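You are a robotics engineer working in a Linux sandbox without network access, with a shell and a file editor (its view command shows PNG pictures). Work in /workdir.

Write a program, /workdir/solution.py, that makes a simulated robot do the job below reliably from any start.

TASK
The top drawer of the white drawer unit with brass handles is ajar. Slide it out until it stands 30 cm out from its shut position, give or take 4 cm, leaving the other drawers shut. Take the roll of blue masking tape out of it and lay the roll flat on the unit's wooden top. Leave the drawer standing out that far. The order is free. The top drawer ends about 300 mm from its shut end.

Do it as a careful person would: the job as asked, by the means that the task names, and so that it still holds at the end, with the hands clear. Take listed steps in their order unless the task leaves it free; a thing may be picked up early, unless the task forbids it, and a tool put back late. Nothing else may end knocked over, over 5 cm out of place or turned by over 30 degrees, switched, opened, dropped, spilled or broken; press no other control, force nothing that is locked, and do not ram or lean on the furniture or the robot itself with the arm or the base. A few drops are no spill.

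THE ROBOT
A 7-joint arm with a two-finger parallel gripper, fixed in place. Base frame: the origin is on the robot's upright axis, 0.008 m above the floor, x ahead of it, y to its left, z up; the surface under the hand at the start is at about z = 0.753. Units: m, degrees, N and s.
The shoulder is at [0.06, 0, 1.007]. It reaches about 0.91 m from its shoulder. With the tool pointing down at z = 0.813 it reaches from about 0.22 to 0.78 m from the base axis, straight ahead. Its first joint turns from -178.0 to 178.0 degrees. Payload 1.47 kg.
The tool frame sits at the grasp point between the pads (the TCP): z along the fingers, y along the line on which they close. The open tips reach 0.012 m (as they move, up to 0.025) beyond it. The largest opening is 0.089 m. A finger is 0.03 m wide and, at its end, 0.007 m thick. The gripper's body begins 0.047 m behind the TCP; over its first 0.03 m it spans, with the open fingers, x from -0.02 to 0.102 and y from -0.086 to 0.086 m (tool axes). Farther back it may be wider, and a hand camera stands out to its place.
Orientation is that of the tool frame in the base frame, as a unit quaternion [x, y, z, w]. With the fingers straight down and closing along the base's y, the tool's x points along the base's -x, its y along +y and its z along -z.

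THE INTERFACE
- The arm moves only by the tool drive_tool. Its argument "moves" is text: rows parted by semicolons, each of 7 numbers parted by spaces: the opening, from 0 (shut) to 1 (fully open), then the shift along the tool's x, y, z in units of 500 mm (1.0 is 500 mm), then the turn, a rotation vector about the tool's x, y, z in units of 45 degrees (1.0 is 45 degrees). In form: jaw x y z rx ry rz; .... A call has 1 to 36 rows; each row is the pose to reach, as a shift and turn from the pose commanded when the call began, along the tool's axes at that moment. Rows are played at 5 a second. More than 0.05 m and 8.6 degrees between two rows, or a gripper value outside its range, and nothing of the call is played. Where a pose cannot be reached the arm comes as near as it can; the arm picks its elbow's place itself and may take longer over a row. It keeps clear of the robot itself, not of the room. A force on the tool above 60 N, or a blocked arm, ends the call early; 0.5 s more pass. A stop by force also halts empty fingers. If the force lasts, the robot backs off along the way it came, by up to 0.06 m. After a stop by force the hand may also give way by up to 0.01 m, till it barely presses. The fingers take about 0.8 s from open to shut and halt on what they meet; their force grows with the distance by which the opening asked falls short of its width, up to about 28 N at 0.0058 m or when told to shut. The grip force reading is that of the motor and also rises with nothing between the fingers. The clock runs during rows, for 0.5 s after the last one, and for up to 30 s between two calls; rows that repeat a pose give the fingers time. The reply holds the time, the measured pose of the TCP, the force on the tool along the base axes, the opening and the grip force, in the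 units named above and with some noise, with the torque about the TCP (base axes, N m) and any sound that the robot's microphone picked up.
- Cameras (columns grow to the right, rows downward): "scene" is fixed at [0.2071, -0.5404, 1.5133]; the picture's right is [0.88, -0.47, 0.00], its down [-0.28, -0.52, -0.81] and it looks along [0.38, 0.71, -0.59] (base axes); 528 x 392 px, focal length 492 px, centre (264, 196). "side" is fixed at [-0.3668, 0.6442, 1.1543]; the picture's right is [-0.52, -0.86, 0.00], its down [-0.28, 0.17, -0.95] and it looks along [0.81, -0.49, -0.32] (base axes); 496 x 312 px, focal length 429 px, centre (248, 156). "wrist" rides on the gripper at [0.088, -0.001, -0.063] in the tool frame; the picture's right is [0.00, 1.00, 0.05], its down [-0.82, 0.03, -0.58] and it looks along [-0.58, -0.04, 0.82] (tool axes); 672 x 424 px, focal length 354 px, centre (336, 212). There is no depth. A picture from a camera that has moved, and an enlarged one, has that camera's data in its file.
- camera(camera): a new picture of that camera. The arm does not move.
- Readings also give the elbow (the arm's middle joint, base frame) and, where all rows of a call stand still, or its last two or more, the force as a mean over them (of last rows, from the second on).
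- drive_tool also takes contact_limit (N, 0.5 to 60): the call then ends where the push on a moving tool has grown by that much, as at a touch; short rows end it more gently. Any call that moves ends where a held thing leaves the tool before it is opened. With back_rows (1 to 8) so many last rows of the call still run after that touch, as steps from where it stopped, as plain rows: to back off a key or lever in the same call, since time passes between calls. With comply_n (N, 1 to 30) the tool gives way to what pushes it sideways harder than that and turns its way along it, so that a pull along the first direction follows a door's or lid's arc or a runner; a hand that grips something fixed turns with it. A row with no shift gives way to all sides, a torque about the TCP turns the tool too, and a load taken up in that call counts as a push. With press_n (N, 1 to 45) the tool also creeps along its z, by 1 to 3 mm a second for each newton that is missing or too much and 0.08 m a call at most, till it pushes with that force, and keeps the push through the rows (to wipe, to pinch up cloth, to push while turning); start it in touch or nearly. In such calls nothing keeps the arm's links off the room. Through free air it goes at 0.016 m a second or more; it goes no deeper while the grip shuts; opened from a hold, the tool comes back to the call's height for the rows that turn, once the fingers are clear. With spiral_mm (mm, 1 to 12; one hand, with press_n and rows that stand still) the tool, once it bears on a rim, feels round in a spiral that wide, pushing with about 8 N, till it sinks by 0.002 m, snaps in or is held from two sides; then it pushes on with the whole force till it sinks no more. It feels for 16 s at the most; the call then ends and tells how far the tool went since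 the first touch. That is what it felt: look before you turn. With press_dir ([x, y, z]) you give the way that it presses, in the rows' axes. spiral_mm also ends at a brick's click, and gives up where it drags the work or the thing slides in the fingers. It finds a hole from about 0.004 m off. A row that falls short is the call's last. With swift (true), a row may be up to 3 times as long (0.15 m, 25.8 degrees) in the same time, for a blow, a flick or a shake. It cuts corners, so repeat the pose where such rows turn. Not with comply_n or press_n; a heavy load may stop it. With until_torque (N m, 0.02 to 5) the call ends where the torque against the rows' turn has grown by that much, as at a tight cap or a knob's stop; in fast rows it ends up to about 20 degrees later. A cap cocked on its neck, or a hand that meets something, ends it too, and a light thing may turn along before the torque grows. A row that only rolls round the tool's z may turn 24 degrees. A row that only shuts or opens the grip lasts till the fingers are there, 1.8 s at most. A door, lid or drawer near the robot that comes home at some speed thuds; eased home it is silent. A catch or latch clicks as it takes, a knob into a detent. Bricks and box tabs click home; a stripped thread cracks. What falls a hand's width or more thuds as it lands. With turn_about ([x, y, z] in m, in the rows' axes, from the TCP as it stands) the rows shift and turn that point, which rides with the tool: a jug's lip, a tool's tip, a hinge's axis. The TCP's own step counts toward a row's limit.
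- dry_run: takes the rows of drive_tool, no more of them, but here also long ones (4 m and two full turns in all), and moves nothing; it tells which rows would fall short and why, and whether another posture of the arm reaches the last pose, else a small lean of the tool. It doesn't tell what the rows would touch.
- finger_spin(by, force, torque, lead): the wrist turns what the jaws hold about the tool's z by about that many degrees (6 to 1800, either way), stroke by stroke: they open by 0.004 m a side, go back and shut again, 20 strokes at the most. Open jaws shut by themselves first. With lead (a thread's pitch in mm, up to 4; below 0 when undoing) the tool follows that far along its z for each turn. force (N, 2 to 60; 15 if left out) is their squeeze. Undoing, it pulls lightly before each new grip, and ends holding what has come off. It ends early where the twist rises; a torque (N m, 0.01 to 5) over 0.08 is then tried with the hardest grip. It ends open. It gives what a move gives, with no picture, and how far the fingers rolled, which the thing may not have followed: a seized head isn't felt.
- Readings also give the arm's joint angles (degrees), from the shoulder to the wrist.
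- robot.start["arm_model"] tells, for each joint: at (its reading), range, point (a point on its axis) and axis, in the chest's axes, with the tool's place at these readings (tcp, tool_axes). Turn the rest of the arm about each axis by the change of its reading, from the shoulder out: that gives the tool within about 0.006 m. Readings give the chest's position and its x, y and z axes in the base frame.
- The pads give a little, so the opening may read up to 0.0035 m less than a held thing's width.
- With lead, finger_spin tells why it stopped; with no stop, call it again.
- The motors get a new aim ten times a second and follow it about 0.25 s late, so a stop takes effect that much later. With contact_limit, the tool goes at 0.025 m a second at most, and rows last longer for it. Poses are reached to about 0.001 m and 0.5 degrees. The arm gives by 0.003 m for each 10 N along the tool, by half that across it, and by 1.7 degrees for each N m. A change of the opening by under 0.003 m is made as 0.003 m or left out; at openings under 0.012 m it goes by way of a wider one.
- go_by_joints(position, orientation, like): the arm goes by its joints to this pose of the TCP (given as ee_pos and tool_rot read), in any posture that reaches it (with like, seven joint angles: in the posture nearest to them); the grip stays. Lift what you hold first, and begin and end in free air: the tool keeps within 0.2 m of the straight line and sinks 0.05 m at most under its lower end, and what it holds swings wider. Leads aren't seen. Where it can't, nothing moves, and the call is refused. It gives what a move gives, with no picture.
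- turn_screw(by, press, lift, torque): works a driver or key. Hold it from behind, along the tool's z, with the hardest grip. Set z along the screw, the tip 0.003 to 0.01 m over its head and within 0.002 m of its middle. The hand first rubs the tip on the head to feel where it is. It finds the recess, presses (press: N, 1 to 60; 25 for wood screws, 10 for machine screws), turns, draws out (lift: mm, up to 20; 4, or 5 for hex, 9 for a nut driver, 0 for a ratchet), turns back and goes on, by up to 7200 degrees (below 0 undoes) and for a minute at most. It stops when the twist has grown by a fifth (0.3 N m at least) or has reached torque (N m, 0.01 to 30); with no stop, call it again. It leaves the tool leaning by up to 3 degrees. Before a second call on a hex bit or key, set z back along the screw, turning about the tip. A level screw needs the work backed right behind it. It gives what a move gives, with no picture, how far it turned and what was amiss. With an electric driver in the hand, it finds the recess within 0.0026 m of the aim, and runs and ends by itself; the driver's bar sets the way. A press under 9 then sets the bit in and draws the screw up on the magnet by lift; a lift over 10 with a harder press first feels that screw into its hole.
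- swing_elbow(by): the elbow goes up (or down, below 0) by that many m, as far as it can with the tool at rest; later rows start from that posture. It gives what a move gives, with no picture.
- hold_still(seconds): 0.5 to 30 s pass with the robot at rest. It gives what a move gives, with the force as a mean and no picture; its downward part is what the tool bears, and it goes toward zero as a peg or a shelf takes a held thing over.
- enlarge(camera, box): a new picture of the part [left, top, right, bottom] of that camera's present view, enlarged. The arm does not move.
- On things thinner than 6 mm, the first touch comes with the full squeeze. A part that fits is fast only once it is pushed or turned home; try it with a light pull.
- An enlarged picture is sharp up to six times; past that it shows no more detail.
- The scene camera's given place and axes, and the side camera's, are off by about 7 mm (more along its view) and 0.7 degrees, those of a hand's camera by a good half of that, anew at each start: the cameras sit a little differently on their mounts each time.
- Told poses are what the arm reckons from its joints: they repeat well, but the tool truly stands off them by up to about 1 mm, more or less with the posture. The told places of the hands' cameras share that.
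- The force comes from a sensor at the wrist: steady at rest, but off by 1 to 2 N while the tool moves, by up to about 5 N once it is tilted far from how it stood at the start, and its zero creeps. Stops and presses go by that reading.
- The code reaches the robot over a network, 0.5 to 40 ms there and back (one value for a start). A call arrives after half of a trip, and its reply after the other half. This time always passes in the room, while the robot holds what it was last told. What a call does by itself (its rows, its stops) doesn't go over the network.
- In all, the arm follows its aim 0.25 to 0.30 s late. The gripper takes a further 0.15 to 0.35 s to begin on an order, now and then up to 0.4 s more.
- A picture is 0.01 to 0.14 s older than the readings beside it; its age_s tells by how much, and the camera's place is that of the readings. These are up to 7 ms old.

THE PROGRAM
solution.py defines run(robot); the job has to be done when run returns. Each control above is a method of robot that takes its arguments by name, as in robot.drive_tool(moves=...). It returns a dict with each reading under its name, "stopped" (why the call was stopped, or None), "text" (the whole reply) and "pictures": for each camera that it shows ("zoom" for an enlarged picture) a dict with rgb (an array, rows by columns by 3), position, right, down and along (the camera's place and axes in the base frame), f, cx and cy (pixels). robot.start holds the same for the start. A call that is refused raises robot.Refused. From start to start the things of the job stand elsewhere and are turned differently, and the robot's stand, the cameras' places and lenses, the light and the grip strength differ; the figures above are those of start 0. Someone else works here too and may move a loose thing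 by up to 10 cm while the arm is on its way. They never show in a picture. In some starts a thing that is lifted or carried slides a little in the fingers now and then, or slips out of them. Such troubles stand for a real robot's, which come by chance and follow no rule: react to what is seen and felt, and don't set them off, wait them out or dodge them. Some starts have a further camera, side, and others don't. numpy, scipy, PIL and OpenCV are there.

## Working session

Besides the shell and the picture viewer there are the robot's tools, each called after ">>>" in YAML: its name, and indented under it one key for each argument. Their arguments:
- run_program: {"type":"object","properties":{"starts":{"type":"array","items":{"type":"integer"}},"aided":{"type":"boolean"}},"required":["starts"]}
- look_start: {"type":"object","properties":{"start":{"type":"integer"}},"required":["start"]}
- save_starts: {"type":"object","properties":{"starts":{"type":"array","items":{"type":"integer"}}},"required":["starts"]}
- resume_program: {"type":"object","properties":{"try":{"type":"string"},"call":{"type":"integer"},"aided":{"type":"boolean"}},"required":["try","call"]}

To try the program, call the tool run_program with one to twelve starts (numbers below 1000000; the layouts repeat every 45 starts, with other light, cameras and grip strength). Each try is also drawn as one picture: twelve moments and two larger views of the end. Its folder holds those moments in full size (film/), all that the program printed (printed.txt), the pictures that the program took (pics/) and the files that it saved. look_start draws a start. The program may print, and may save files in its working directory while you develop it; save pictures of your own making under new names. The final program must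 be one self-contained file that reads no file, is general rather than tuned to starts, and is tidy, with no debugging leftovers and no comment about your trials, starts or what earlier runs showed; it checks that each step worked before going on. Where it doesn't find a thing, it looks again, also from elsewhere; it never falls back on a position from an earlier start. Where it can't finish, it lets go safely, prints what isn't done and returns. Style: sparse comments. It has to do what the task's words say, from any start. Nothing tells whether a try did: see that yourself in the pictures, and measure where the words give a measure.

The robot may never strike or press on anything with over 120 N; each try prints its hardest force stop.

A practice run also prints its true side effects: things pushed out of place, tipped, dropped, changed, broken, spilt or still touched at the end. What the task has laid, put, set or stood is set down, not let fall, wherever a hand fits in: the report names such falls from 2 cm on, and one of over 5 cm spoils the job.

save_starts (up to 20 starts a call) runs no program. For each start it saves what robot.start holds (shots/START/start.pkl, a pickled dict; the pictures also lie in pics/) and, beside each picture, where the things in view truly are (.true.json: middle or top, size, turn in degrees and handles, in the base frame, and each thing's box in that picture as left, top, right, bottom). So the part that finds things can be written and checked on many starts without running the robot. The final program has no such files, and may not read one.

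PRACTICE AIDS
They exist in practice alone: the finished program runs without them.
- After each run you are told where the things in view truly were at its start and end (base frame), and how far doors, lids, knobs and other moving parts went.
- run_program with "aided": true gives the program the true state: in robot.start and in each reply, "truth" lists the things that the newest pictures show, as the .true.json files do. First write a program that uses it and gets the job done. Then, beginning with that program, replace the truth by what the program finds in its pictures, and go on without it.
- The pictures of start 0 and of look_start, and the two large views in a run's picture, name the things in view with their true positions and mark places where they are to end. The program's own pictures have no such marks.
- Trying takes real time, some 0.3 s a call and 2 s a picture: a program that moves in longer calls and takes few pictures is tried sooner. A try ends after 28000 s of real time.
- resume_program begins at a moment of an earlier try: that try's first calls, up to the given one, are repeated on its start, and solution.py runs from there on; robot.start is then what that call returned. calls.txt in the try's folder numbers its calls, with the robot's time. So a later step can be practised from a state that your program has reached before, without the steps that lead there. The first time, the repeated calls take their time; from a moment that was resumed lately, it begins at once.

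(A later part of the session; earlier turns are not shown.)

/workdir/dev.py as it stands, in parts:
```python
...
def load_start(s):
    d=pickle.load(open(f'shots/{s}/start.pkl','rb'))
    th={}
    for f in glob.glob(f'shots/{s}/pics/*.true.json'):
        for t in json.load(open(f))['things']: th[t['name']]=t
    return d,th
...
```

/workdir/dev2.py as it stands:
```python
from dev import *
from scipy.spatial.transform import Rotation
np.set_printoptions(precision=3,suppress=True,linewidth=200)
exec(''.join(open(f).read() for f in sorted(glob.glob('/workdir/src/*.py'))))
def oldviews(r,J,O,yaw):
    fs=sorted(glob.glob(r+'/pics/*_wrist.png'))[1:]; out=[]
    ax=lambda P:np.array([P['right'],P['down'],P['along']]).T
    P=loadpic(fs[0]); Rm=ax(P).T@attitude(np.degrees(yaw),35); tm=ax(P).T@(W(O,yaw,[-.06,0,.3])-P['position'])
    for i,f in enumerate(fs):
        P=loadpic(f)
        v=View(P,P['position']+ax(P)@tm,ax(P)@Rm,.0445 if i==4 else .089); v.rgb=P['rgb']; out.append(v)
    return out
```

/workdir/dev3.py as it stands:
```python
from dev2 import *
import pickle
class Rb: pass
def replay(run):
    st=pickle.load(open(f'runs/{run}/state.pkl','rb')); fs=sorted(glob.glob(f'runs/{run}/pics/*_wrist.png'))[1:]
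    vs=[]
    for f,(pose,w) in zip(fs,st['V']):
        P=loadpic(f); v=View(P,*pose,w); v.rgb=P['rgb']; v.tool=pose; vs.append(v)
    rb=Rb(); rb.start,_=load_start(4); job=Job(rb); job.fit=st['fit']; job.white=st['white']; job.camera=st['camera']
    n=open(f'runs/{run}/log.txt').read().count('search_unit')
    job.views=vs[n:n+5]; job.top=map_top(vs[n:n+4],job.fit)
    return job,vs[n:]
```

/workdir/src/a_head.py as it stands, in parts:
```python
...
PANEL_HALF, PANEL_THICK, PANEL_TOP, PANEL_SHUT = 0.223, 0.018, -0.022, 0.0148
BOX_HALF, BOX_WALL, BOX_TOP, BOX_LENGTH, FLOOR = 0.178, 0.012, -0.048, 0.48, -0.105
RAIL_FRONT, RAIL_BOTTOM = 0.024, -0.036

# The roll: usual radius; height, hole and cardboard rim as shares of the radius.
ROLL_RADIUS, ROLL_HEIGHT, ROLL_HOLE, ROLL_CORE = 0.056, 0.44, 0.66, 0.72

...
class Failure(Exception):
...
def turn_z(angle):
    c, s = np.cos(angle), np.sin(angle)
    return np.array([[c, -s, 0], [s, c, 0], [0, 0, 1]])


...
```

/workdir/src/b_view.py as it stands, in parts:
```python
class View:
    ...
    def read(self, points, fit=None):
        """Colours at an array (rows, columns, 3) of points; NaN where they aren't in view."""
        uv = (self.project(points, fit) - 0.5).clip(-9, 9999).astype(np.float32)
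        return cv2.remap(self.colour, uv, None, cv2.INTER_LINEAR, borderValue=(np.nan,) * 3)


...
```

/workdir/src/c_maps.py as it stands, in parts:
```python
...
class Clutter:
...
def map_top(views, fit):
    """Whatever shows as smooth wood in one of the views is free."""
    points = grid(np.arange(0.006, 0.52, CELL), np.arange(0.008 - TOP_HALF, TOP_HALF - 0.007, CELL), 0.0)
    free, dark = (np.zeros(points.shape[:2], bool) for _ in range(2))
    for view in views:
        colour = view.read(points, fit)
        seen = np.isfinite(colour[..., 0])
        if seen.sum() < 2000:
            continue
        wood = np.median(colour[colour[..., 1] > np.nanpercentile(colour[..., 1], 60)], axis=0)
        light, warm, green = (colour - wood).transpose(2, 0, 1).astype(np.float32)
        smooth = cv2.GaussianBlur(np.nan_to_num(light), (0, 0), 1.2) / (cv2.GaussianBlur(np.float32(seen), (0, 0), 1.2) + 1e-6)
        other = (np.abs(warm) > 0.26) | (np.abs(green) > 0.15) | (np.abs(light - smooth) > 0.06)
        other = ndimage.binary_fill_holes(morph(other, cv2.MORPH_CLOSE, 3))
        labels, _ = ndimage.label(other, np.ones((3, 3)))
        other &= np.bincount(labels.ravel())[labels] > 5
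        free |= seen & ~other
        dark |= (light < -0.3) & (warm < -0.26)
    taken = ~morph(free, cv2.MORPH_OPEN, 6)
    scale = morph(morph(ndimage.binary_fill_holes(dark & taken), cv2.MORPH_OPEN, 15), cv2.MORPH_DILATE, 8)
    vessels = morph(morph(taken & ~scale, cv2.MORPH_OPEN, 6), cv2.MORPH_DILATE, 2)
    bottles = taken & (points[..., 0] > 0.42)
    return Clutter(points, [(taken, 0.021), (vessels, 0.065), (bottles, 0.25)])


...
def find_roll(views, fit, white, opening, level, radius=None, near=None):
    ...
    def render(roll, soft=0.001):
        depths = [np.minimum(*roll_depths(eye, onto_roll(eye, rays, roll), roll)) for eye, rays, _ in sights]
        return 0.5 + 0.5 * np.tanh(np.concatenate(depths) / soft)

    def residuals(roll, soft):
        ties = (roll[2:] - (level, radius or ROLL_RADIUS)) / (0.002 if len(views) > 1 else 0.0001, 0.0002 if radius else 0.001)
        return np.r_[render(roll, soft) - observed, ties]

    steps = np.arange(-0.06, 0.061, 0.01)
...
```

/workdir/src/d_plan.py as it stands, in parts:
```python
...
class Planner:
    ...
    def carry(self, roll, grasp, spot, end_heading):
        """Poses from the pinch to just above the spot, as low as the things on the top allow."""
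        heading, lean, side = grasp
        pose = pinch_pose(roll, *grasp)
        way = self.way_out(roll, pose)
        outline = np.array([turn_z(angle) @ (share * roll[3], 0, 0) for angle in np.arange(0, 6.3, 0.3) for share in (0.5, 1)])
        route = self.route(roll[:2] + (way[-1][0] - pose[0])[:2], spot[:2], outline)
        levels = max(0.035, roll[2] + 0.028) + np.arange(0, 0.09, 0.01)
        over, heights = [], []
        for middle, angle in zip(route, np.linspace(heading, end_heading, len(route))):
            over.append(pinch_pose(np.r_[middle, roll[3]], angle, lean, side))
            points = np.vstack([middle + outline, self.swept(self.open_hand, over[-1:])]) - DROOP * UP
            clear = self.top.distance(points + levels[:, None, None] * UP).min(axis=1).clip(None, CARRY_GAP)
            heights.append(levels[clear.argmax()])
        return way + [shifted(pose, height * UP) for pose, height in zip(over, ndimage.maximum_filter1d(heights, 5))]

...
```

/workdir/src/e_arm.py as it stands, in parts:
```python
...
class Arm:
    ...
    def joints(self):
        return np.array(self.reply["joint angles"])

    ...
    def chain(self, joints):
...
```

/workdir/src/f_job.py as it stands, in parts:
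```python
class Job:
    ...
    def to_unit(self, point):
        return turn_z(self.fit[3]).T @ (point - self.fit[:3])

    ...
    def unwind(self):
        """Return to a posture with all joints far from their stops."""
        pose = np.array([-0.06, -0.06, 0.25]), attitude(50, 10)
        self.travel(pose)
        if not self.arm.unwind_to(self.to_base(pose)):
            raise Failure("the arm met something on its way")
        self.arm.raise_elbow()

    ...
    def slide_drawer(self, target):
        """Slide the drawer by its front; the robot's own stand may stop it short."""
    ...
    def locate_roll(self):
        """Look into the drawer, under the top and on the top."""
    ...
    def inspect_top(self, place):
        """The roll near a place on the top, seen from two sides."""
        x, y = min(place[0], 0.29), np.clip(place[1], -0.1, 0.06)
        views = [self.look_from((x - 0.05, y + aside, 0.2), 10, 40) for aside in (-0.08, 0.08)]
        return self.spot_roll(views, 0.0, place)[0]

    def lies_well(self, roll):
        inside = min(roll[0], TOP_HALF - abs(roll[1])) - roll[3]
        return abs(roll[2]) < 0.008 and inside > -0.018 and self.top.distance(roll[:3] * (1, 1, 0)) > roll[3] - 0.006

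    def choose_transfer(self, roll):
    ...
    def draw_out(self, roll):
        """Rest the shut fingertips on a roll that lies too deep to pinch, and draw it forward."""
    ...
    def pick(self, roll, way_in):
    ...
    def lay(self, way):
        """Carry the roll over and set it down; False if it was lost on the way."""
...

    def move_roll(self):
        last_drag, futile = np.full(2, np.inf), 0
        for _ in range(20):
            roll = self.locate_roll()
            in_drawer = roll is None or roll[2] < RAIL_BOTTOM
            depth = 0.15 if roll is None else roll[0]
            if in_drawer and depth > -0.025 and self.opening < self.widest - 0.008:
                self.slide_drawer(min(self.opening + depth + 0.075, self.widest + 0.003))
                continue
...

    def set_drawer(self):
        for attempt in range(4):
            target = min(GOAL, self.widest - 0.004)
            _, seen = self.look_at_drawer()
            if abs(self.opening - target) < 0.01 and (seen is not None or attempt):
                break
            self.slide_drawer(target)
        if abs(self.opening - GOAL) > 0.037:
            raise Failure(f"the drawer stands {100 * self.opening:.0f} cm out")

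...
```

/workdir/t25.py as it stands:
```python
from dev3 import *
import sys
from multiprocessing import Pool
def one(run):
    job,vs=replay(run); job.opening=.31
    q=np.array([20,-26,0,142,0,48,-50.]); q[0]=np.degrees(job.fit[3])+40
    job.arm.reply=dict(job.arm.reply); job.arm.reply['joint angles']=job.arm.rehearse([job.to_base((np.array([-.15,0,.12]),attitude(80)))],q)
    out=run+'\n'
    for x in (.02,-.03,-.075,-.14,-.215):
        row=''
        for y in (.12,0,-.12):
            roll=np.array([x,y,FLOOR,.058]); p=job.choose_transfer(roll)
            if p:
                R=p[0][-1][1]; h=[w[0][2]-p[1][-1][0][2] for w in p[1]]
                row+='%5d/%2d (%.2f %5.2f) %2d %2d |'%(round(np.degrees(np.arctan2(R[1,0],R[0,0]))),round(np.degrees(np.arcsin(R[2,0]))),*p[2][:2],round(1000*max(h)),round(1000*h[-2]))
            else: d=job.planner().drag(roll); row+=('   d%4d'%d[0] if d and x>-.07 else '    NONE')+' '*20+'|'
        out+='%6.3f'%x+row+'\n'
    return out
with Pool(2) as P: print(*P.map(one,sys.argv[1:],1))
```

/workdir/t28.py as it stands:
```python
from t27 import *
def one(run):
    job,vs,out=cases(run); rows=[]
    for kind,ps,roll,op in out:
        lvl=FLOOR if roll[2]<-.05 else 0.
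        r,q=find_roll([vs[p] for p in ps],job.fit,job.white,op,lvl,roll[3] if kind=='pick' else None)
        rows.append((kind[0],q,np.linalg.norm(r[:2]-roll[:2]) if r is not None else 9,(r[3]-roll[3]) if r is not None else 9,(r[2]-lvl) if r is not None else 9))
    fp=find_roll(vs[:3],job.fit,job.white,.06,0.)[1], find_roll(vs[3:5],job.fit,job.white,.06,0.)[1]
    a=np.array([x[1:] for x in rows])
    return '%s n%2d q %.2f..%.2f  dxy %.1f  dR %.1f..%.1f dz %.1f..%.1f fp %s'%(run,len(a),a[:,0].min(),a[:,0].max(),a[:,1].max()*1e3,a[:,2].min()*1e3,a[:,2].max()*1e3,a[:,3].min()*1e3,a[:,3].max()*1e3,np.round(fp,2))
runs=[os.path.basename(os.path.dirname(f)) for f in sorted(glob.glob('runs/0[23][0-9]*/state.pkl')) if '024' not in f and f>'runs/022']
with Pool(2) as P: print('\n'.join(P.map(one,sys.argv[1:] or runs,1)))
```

View /workdir/runs/030_start48/film.png

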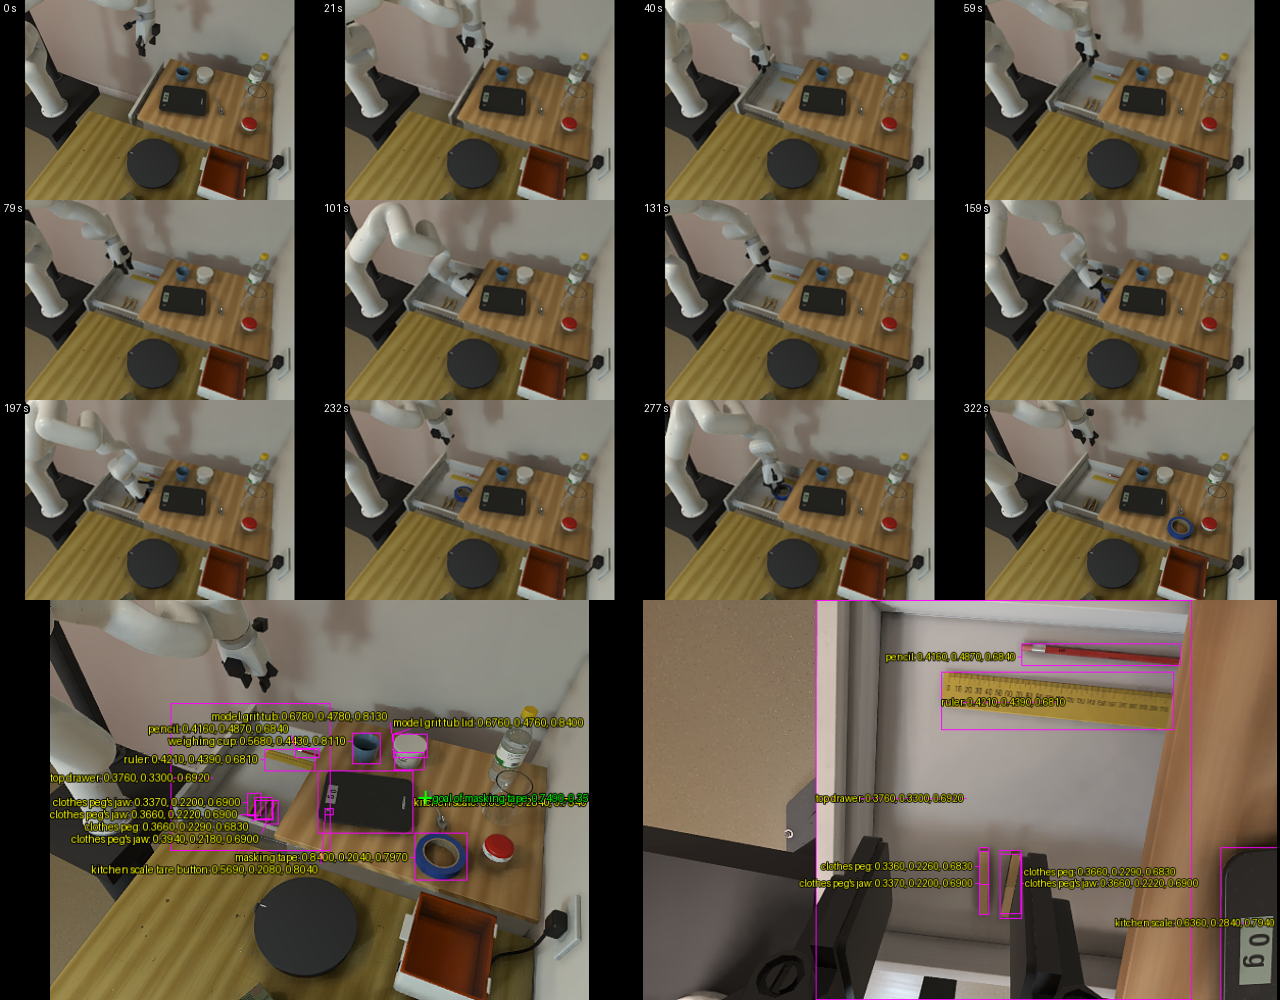

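```bash
cd /workdir && python - <<'E'
s=open('src/f_job.py').read()
old=s[s.index("    def move_roll(self):"):s.index("    def set_drawer(self):")]
new='''    def transfer(self, roll, way_in, way, spot):
        if not self.pick(roll, way_in):
            print("The roll wasn't gripped where it had been seen; looking again.")
            return False
        if not self.lay(way):
            print("The roll didn't arrive in the fingers; looking again.")
            return False
        laid = self.inspect_top(spot)
        if laid is None or not self.lies_well(laid):
            print("The roll doesn't lie flat and free; looking again.")
            self.bad_spots.append(spot)
            return False
        return True

    def move_roll(self):
        last_drag, futile = np.full(2, np.inf), 0
        for _ in range(20):
            roll = self.locate_roll()
            in_drawer = roll is None or roll[2] < RAIL_BOTTOM
            depth = 0.15 if roll is None else roll[0]
            if in_drawer and depth > -0.025 and self.opening < self.widest - 0.008:
                self.slide_drawer(min(self.opening + depth + 0.075, self.widest + 0.003))
                continue
            if roll is None:
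                raise Failure("the roll of tape wasn't found")
            if np.abs(self.arm.joints[:3]).max() > 90:
                self.unwind()
            plan = self.choose_transfer(roll)
            far_back = in_drawer and depth > -0.07
            if plan is None and not far_back:
                self.unwind()
                plan = self.choose_transfer(roll)
            if plan is not None:
                if self.transfer(roll, *plan):
                    return
            elif far_back:
                futile += np.linalg.norm(roll[:2] - last_drag) < 0.004
                if futile > 2:
                    raise Failure("the roll didn't follow the fingertips")
                last_drag = roll[:2]
                self.draw_out(roll)
            elif in_drawer or not self.lies_well(roll):
                raise Failure("there is no safe way to take the roll and lay it down")
            else:
                return
        raise Failure("the roll didn't come to lie flat on the top")

'''
open('src/f_job.py','w').write(s.replace(old,new))
s=open('src/a_head.py').read()
s=s.replace("BOX_HALF, BOX_WALL, BOX_TOP, BOX_LENGTH, FLOOR = 0.178, 0.012, -0.048, 0.48, -0.105","BOX_HALF, BOX_WALL, BOX_TOP, FLOOR = 0.178, 0.012, -0.048, -0.105")
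open('src/a_head.py','w').write(s)
import re,glob,ast
src=''.join(open(f).read() for f in sorted(glob.glob('src/*.py')))
t=ast.parse(src)
names=set(re.findall(r'\b[A-Z][A-Z_]{2,}\b',src))|{n.name for n in ast.walk(t) if isinstance(n,ast.FunctionDef)}
print('unused',[n for n in names if len(re.findall(r'\b'+n+r'\b',src))<2])
print([(i+1,len(l)) for i,l in enumerate(src.split('\n')) if len(l)>120])
E
sed -n '/^dragplan/,/^locate/p' runs/030_start71/log.txt | head -32 | cut -c1-170; sed -n '/^dragplan/,/^locate/p' runs/030_start90/log.txt | head -12 | cut -c1-170;  sed -n '/^dragplan/,/^locate/p' runs/030_start48/log.txt | head -12 | cut -c1-170; head -30 runs/030_start48/calls.txt | tail -5 | cut -c1-200; grep -c "left" runs/030_start48/calls.txt
```

```text
unused ['TCP', 'INTER_LINEAR', 'ROLL_HOLE', 'MORPH_CLOSE', 'MORPH_ELLIPSE', 'BORDER_CONSTANT']
[(255, 127), (334, 127), (513, 127)]
dragplan (-2, array([ 0.076, -0.015, -0.081]), array([-0.024, -0.015, -0.081]))
    101.6 [-0.07  0.    0.12] miss 1 [-84 -54  87 153  21  15  57] F [-1.3, -0.8, -0.3] w 0.0   
    106.3 [-0.05  -0.014 -0.021] miss 1 [ -65   23   49  148 -136   47  149] F [-1.3, -0.9, 0.7] w 0.0   
    114.3 [ 0.053 -0.014 -0.058] miss 1 [ -50   51   31  135 -162   87  157] F [-1.9, -0.9, -0.6] w 0.0 3.0 in row 35: the force on the tool changed by as much  
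    115.1 [ 0.053 -0.014 -0.058] miss 1 [ -50   51   31  135 -162   88  157] F [-1.1, -1.9, -2.8] w 0.0   
    116.5 [ 0.052 -0.013 -0.061] miss 6 [ -50   52   31  135 -162   88  158] F [-1.6, -1.0, 1.2] w 0.0 3.0 in row 5: the force on the tool changed by as much a 
    123.3 [-0.039 -0.013 -0.059] miss 6 [ -61   33   43  144 -140   52  149] F [-0.9, -0.6, 0.1] w 0.0   
    129.3 [-0.049 -0.013 -0.046] miss 1 [ -62   29   45  147 -139   50  150] F [-0.8, -0.8, 0.4] w 0.0 8.0  
    132.7 [-0.069 -0.002  0.121] miss 2 [-66 -17  61 148 -65  32 118] F [-1.2, -0.7, -0.5] w 0.0   
draw_out None opening 0.314 
    137.1 [-0.157  0.021  0.22 ] miss 1 [ 37 -44 -48 142 -16  58 -46] F [0.0, -0.5, 1.2] w 0.0   
  pic 13
 seen opening 0.3127800101174294
 find_roll (None, 0.0)
    143.7 [-0.16  -0.     0.059] miss 1 [ -7 -16  -2 162 -50  23 -93] F [-0.4, -0.3, 0.0] w 0.0   
  pic 14
    148.7 [-0.149  0.001  0.12 ] miss 1 [ -9 -15  -4 144  -1  52 -49] F [0.0, 0.0, 0.0] w 0.0   
 find_roll (array([ 0.123, -0.013, -0.105,  0.056]), 0.78)
locate_roll [ 0.123 -0.013 -0.105  0.056] opening 0.314 
dragplan (-2, array([ 0.076, -0.013, -0.08 ]), array([-0.024, -0.013, -0.08 ]))
    154.8 [-0.07  0.    0.12] miss 0 [-82 -40  78 153 -25  15  90] F [-1.3, -0.8, -0.8] w 0.0   
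    159.1 [-0.049 -0.012 -0.02 ] miss 1 [ -37   17   22  146 -136   39  157] F [-1.0, -0.9, 0.2] w 0.0   
    166.7 [ 0.054 -0.013 -0.058] miss 1 [ -31   45   16  133 -154   82  169] F [-2.4, -2.0, -1.0] w 0.0 3.0  
    168.2 [ 0.054 -0.012 -0.061] miss 6 [ -30   46   15  133 -154   82  169] F [-1.6, -1.5, 0.9] w 0.0 3.0 in row 5: the force on the tool changed by as much a 
    175.0 [-0.034 -0.013 -0.055] miss 2 [ -37   25   21  142 -140   43  159] F [-1.3, -0.8, 0.5] w 0.0   
    181.2 [-0.05  -0.013 -0.045] miss 1 [ -37   22   22  145 -138   42  159] F [-1.1, -0.8, 0.4] w 0.0 8.0  
    183.7 [-0.071  0.001  0.12 ] miss 1 [-33  -9  30 147 -74  42 124] F [-1.2, -0.8, 0.0] w 0.0   
draw_out None opening 0.314 
    188.1 [-0.157  0.02   0.221] miss 1 [ 40 -46 -50 141 -20  59 -43] F [-0.2, -0.4, 0.8] w 0.0   
  pic 15
 seen opening 0.3157800101174294
 find_roll (array([ 0.045, -0.016, -0.105,  0.056]), 0.93)
dragplan (-10, array([ 0.027, -0.083, -0.08 ]), array([-0.073, -0.043, -0.08 ]))
    97.4 [-0.07  0.    0.12] miss 1 [-51 -29 101 134 -36  38 112] F [-0.2, -0.5, 1.0] w 0.0   
    100.8 [-0.049 -0.082 -0.019] miss 0 [ -84  -35  123  140 -107   16  171] F [-0.1, -0.8, 0.9] w 0.0   
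    108.6 [ 0.009 -0.08  -0.051] miss 0 [-127  -38  169  134 -116   59  175] F [-0.3, -0.7, 1.2] w 0.0 3.0  
    110.0 [ 0.009 -0.08  -0.055] miss 8 [-128  -39  171  133 -117   60  175] F [-0.2, -0.6, 1.6] w 0.0 3.0 in row 4: the force on the tool changed by as much a 
    116.8 [-0.083 -0.042 -0.056] miss 6 [-124  -28  172  139 -103   42  164] F [-0.2, -0.5, 0.9] w 0.0   
    122.7 [-0.093 -0.042 -0.044] miss 1 [-104  -27  153  141  -98   35  164] F [-0.2, -0.5, 0.8] w 0.0 8.0  
    125.1 [-0.07   0.001  0.12 ] miss 1 [-91  -9 145 131 -59  55 127] F [-0.2, -0.5, 0.8] w 0.0   
draw_out None opening 0.337 
    129.5 [-0.168  0.02   0.219] miss 1 [-68  50 120 138 -39  55 -11] F [-0.1, 0.2, 0.0] w 0.0   
  pic 13
 seen opening 0.338690099758416
dragplan (-2, array([ 0.081, -0.014, -0.081]), array([-0.019, -0.014, -0.081]))
    91.0 [-0.07  0.    0.12] miss 1 [ 20   6  45 132 -66  62 129] F [3.2, -1.5, -1.7] w 0.0   
    93.3 [-0.05  -0.013 -0.021] miss 1 [  20   23   34  140 -112   50  149] F [3.0, -1.6, -1.4] w 0.0   
    104.4 [ 0.058 -0.013 -0.06 ] miss 1 [  31   49   21  125 -136   84  163] F [4.7, -1.5, -2.3] w 0.0 3.0 in row 12: the force on the tool changed by as much  
    105.1 [ 0.056 -0.013 -0.059] miss 1 [  31   49   21  126 -136   84  163] F [5.0, -2.3, -4.5] w 0.0   
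    106.8 [ 0.058 -0.012 -0.063] miss 5 [  32   50   21  125 -136   84  163] F [5.3, -1.5, -1.7] w 0.0 3.0 in row 5: the force on the tool changed by as much a 
    113.5 [-0.031 -0.013 -0.055] miss 1 [  20   32   32  136 -118   53  151] F [2.8, -1.8, -1.4] w 0.0   
    119.3 [-0.048 -0.013 -0.045] miss 1 [  21   28   33  138 -116   53  151] F [2.8, -1.3, -1.9] w 0.0 8.0  
    121.9 [-0.07 -0.    0.12] miss 0 [ 22   6  43 132 -66  62 128] F [3.1, -1.4, -1.7] w 0.0   
draw_out None opening 0.313 
    126.3 [-0.156  0.019  0.22 ] miss 1 [ 83 -26 -31 139   1  48 -42] F [0.2, 0.4, -0.1] w 0.0   
  pic 11
26 42.9 s drive_tool
27 45.5 s drive_tool
28 46.5 s drive_tool
29 48.8 s drive_tool
30 49.9 s hold_still
0
```

```bash
cd /workdir && cat > t31.py <<'E'
from dev3 import *
import re
rb=Rb(); rb.start,_=load_start(4); job=Job(rb); rows=[]
for f in sorted(glob.glob('runs/0[23]*/state.pkl')):
    run=f.split('/')[1]
    if run<'025': continue
    job.fit=pickle.load(open(f,'rb'))['fit']
    for l in open(f'runs/{run}/log.txt'):
        m=re.search(r'^\s+([\d.]+) \[.*?\] miss \d+ \[(.*?)\]',l)
        if m:
            q=np.array(m[2].split(),float); p,R,piv,sp=job.arm.chain(q)
            rows.append((run,m[1],q.astype(int),np.round(job.to_unit(piv[3]),2),np.round(job.to_unit(piv[5]),2),np.round(job.to_unit(piv[6]),2)))
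print(len(rows))
for name,key in (('elbow low',lambda r:r[3][2]),('elbow left',lambda r:-r[3][1]),('wrist low',lambda r:r[4][2]),('wrist left',lambda r:-r[4][1]),('j7',lambda r:-abs(r[2][6])),('j5',lambda r:-abs(r[2][4]))):
    print(name); seen=set()
    for r in sorted(rows,key=key):
        if r[0] not in seen: seen.add(r[0]); print('  ',*r)
        if len(seen)>3: break
E
python t31.py
```

```text
2358
elbow low
   027_start21 236.2 [ 12  72  28  48 -72  33  61] [-0.2  -0.17  0.26] [ 0.11 -0.03  0.18] [0.21 0.04 0.14]
   027_start22 105.0 [ -3  78  50  48 -71  40  31] [-0.19 -0.25  0.26] [ 0.12 -0.1   0.2 ] [ 0.21 -0.03  0.15]
   030_start66 225.6 [ 11  73  31  47 -75  33  62] [-0.19 -0.18  0.26] [ 0.12 -0.03  0.18] [0.21 0.04 0.14]
   027_start26 232.6 [-116  -78  104  154  -36  -40  115] [-0.5   0.11  0.27] [-0.23 -0.08  0.16] [-0.16 -0.02  0.08]
elbow left
   027_start26 232.6 [-116  -78  104  154  -36  -40  115] [-0.5   0.11  0.27] [-0.23 -0.08  0.16] [-0.16 -0.02  0.08]
   030_start71 101.6 [-84 -54  87 153  21  15  57] [-0.61  0.02  0.4 ] [-0.29  0.03  0.25] [-0.18  0.05  0.22]
   025_start19 281.0 [-145  -50  119  104   67   42  -39] [-0.42 -0.01  0.39] [-0.11  0.06  0.26] [-0.01  0.06  0.19]
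   025_start13 73.2 [-82 -58  87 152  24  23  60] [-0.61 -0.03  0.38] [-0.29  0.03  0.25] [-0.17  0.05  0.21]
wrist low
   030_start48 106.8 [  32   50   21  125 -136   84  163] [-0.21 -0.17  0.37] [-0.18 -0.02  0.05] [-0.1  -0.   -0.04]
   030_start71 116.5 [ -50   52   31  135 -162   88  158] [-0.21 -0.19  0.37] [-0.18 -0.04  0.05] [-0.1  -0.01 -0.04]
   025_start3 100.8 [  30   49   23  126 -137   86  163] [-0.2  -0.18  0.38] [-0.18 -0.03  0.06] [-0.09 -0.   -0.03]
   025_start9 101.0 [  24   52   23  121 -123   89  162] [-0.22 -0.14  0.37] [-0.18  0.02  0.06] [-0.1   0.02 -0.03]
wrist left
   029_start52 89.1 [-12  51  -8  73   9  37  -4] [-0.25 -0.03  0.37] [0.04 0.13 0.24] [0.13 0.17 0.17]
   025_start13 127.3 [-21  49  13  62 -14  50  10] [-0.21 -0.09  0.38] [0.07 0.12 0.33] [0.15 0.18 0.26]
   027_start23 97.1 [ 56  63 -24  48   5  41  30] [-0.29 -0.1   0.32] [-0.02  0.12  0.29] [0.07 0.18 0.24]
   025_start6 100.4 [ 32  32  17  93 -24  40  35] [-0.27 -0.16  0.45] [-0.07  0.11  0.33] [-0.02  0.19  0.26]
j7
   025_start19 191.8 [-172  -28  149  136 -136   26  176] [-0.38 -0.11  0.46] [-0.18 -0.08  0.17] [-0.15 -0.08  0.05]
   029_start45 111.8 [-127  -39  170  133 -116   60  175] [-0.3  -0.12  0.43] [-0.19 -0.05  0.11] [-0.13 -0.05  0.  ]
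   030_start90 108.6 [-127  -38  169  134 -116   59  175] [-0.3  -0.13  0.44] [-0.19 -0.06  0.11] [-0.13 -0.06  0.01]
   027_start26 194.2 [ -21   28    1  142 -138   52  172] [-0.3  -0.11  0.46] [-0.17 -0.06  0.13] [-0.13 -0.06  0.02]
j5
   030_start71 114.3 [ -50   51   31  135 -162   87  157] [-0.21 -0.19  0.37] [-0.18 -0.04  0.06] [-0.1  -0.01 -0.03]
   027_start26 102.7 [ -44   49   27  134 -159   86  161] [-0.22 -0.16  0.38] [-0.18 -0.03  0.06] [-0.09 -0.01 -0.03]
   025_start20 101.5 [  -4   23   25  149 -138   48  162] [-0.28 -0.22  0.48] [-0.17 -0.12  0.16] [-0.14 -0.1   0.04]
   025_start3 100.8 [  30   49   23  126 -137   86  163] [-0.2  -0.18  0.38] [-0.18 -0.03  0.06] [-0.09 -0.   -0.03]
```

```bash
cd /workdir && python - <<'E'
def sub(f,a,b):
    s=open(f).read(); assert a in s,(f,a); open(f,'w').write(s.replace(a,b))
sub('src/a_head.py',"# The roll: usual radius; height, hole and cardboard rim as shares of the radius.\nROLL_RADIUS, ROLL_HEIGHT, ROLL_HOLE, ROLL_CORE = 0.056, 0.44, 0.66, 0.72",
 "# The roll: usual radius; its height and its cardboard core as shares of the radius.\nROLL_RADIUS, ROLL_HEIGHT, ROLL_CORE = 0.056, 0.44, 0.72")
sub('src/c_maps.py',"        smooth = cv2.GaussianBlur(np.nan_to_num(light), (0, 0), 1.2) / (cv2.GaussianBlur(np.float32(seen), (0, 0), 1.2) + 1e-6)\n",
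 "        weight = cv2.GaussianBlur(np.float32(seen), (0, 0), 1.2) + 1e-6\n        smooth = cv2.GaussianBlur(np.nan_to_num(light), (0, 0), 1.2) / weight\n")
sub('src/c_maps.py',"""        ties = (roll[2:] - (level, radius or ROLL_RADIUS)) / (0.002 if len(views) > 1 else 0.0001, 0.0002 if radius else 0.001)
        return np.r_[render(roll, soft) - observed, ties]
""","""        doubt = 0.002 if len(views) > 1 else 0.0001, 0.0002 if radius else 0.001
        return np.r_[render(roll, soft) - observed, (roll[2:] - (level, radius or ROLL_RADIUS)) / doubt]
""")
sub('src/d_plan.py',"        outline = np.array([turn_z(angle) @ (share * roll[3], 0, 0) for angle in np.arange(0, 6.3, 0.3) for share in (0.5, 1)])\n",
 "        outline = np.array([turn_z(angle) @ (share * roll[3], 0, 0)\n                            for angle in np.arange(0, 6.3, 0.3) for share in (0.5, 1)])\n")
E
export OMP_NUM_THREADS=1 OPENBLAS_NUM_THREADS=1; python t28.py 030_start48 030_start59 && python t25.py 030_start51 | head -4 && cat src/*.py > solution.py && cp solution.py cand_031.py && python -c "import solution; print(solution.run)" && grep -n "open(\|pickle\|truth\|log.txt" solution.py; wc -l solution.py
```

```text
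030_start48 n12 q 0.80..0.92  dxy 1.7  dR -0.4..0.7 dz -2.0..1.2 fp [0. 0.]
030_start59 n 7 q 0.86..0.91  dxy 1.4  dR -0.1..0.6 dz -0.1..2.7 fp [0. 0.]
030_start51
 0.020    0/45 (0.37  0.08) 95 95 |    0/45 (0.06  0.18) 95 95 |   d -10                    |
-0.030    0/20 (0.06  0.18) 35 35 |   10/20 (0.06  0.18) 95 95 |  -20/35 (0.06  0.18) 95 95 |
-0.075  100/20 (0.06  0.18) 35 35 |   10/20 (0.06  0.18) 35 35 |   10/20 (0.06  0.18) 95 95 |
<function run at 0x7fc98df55f80>
1013 solution.py
```

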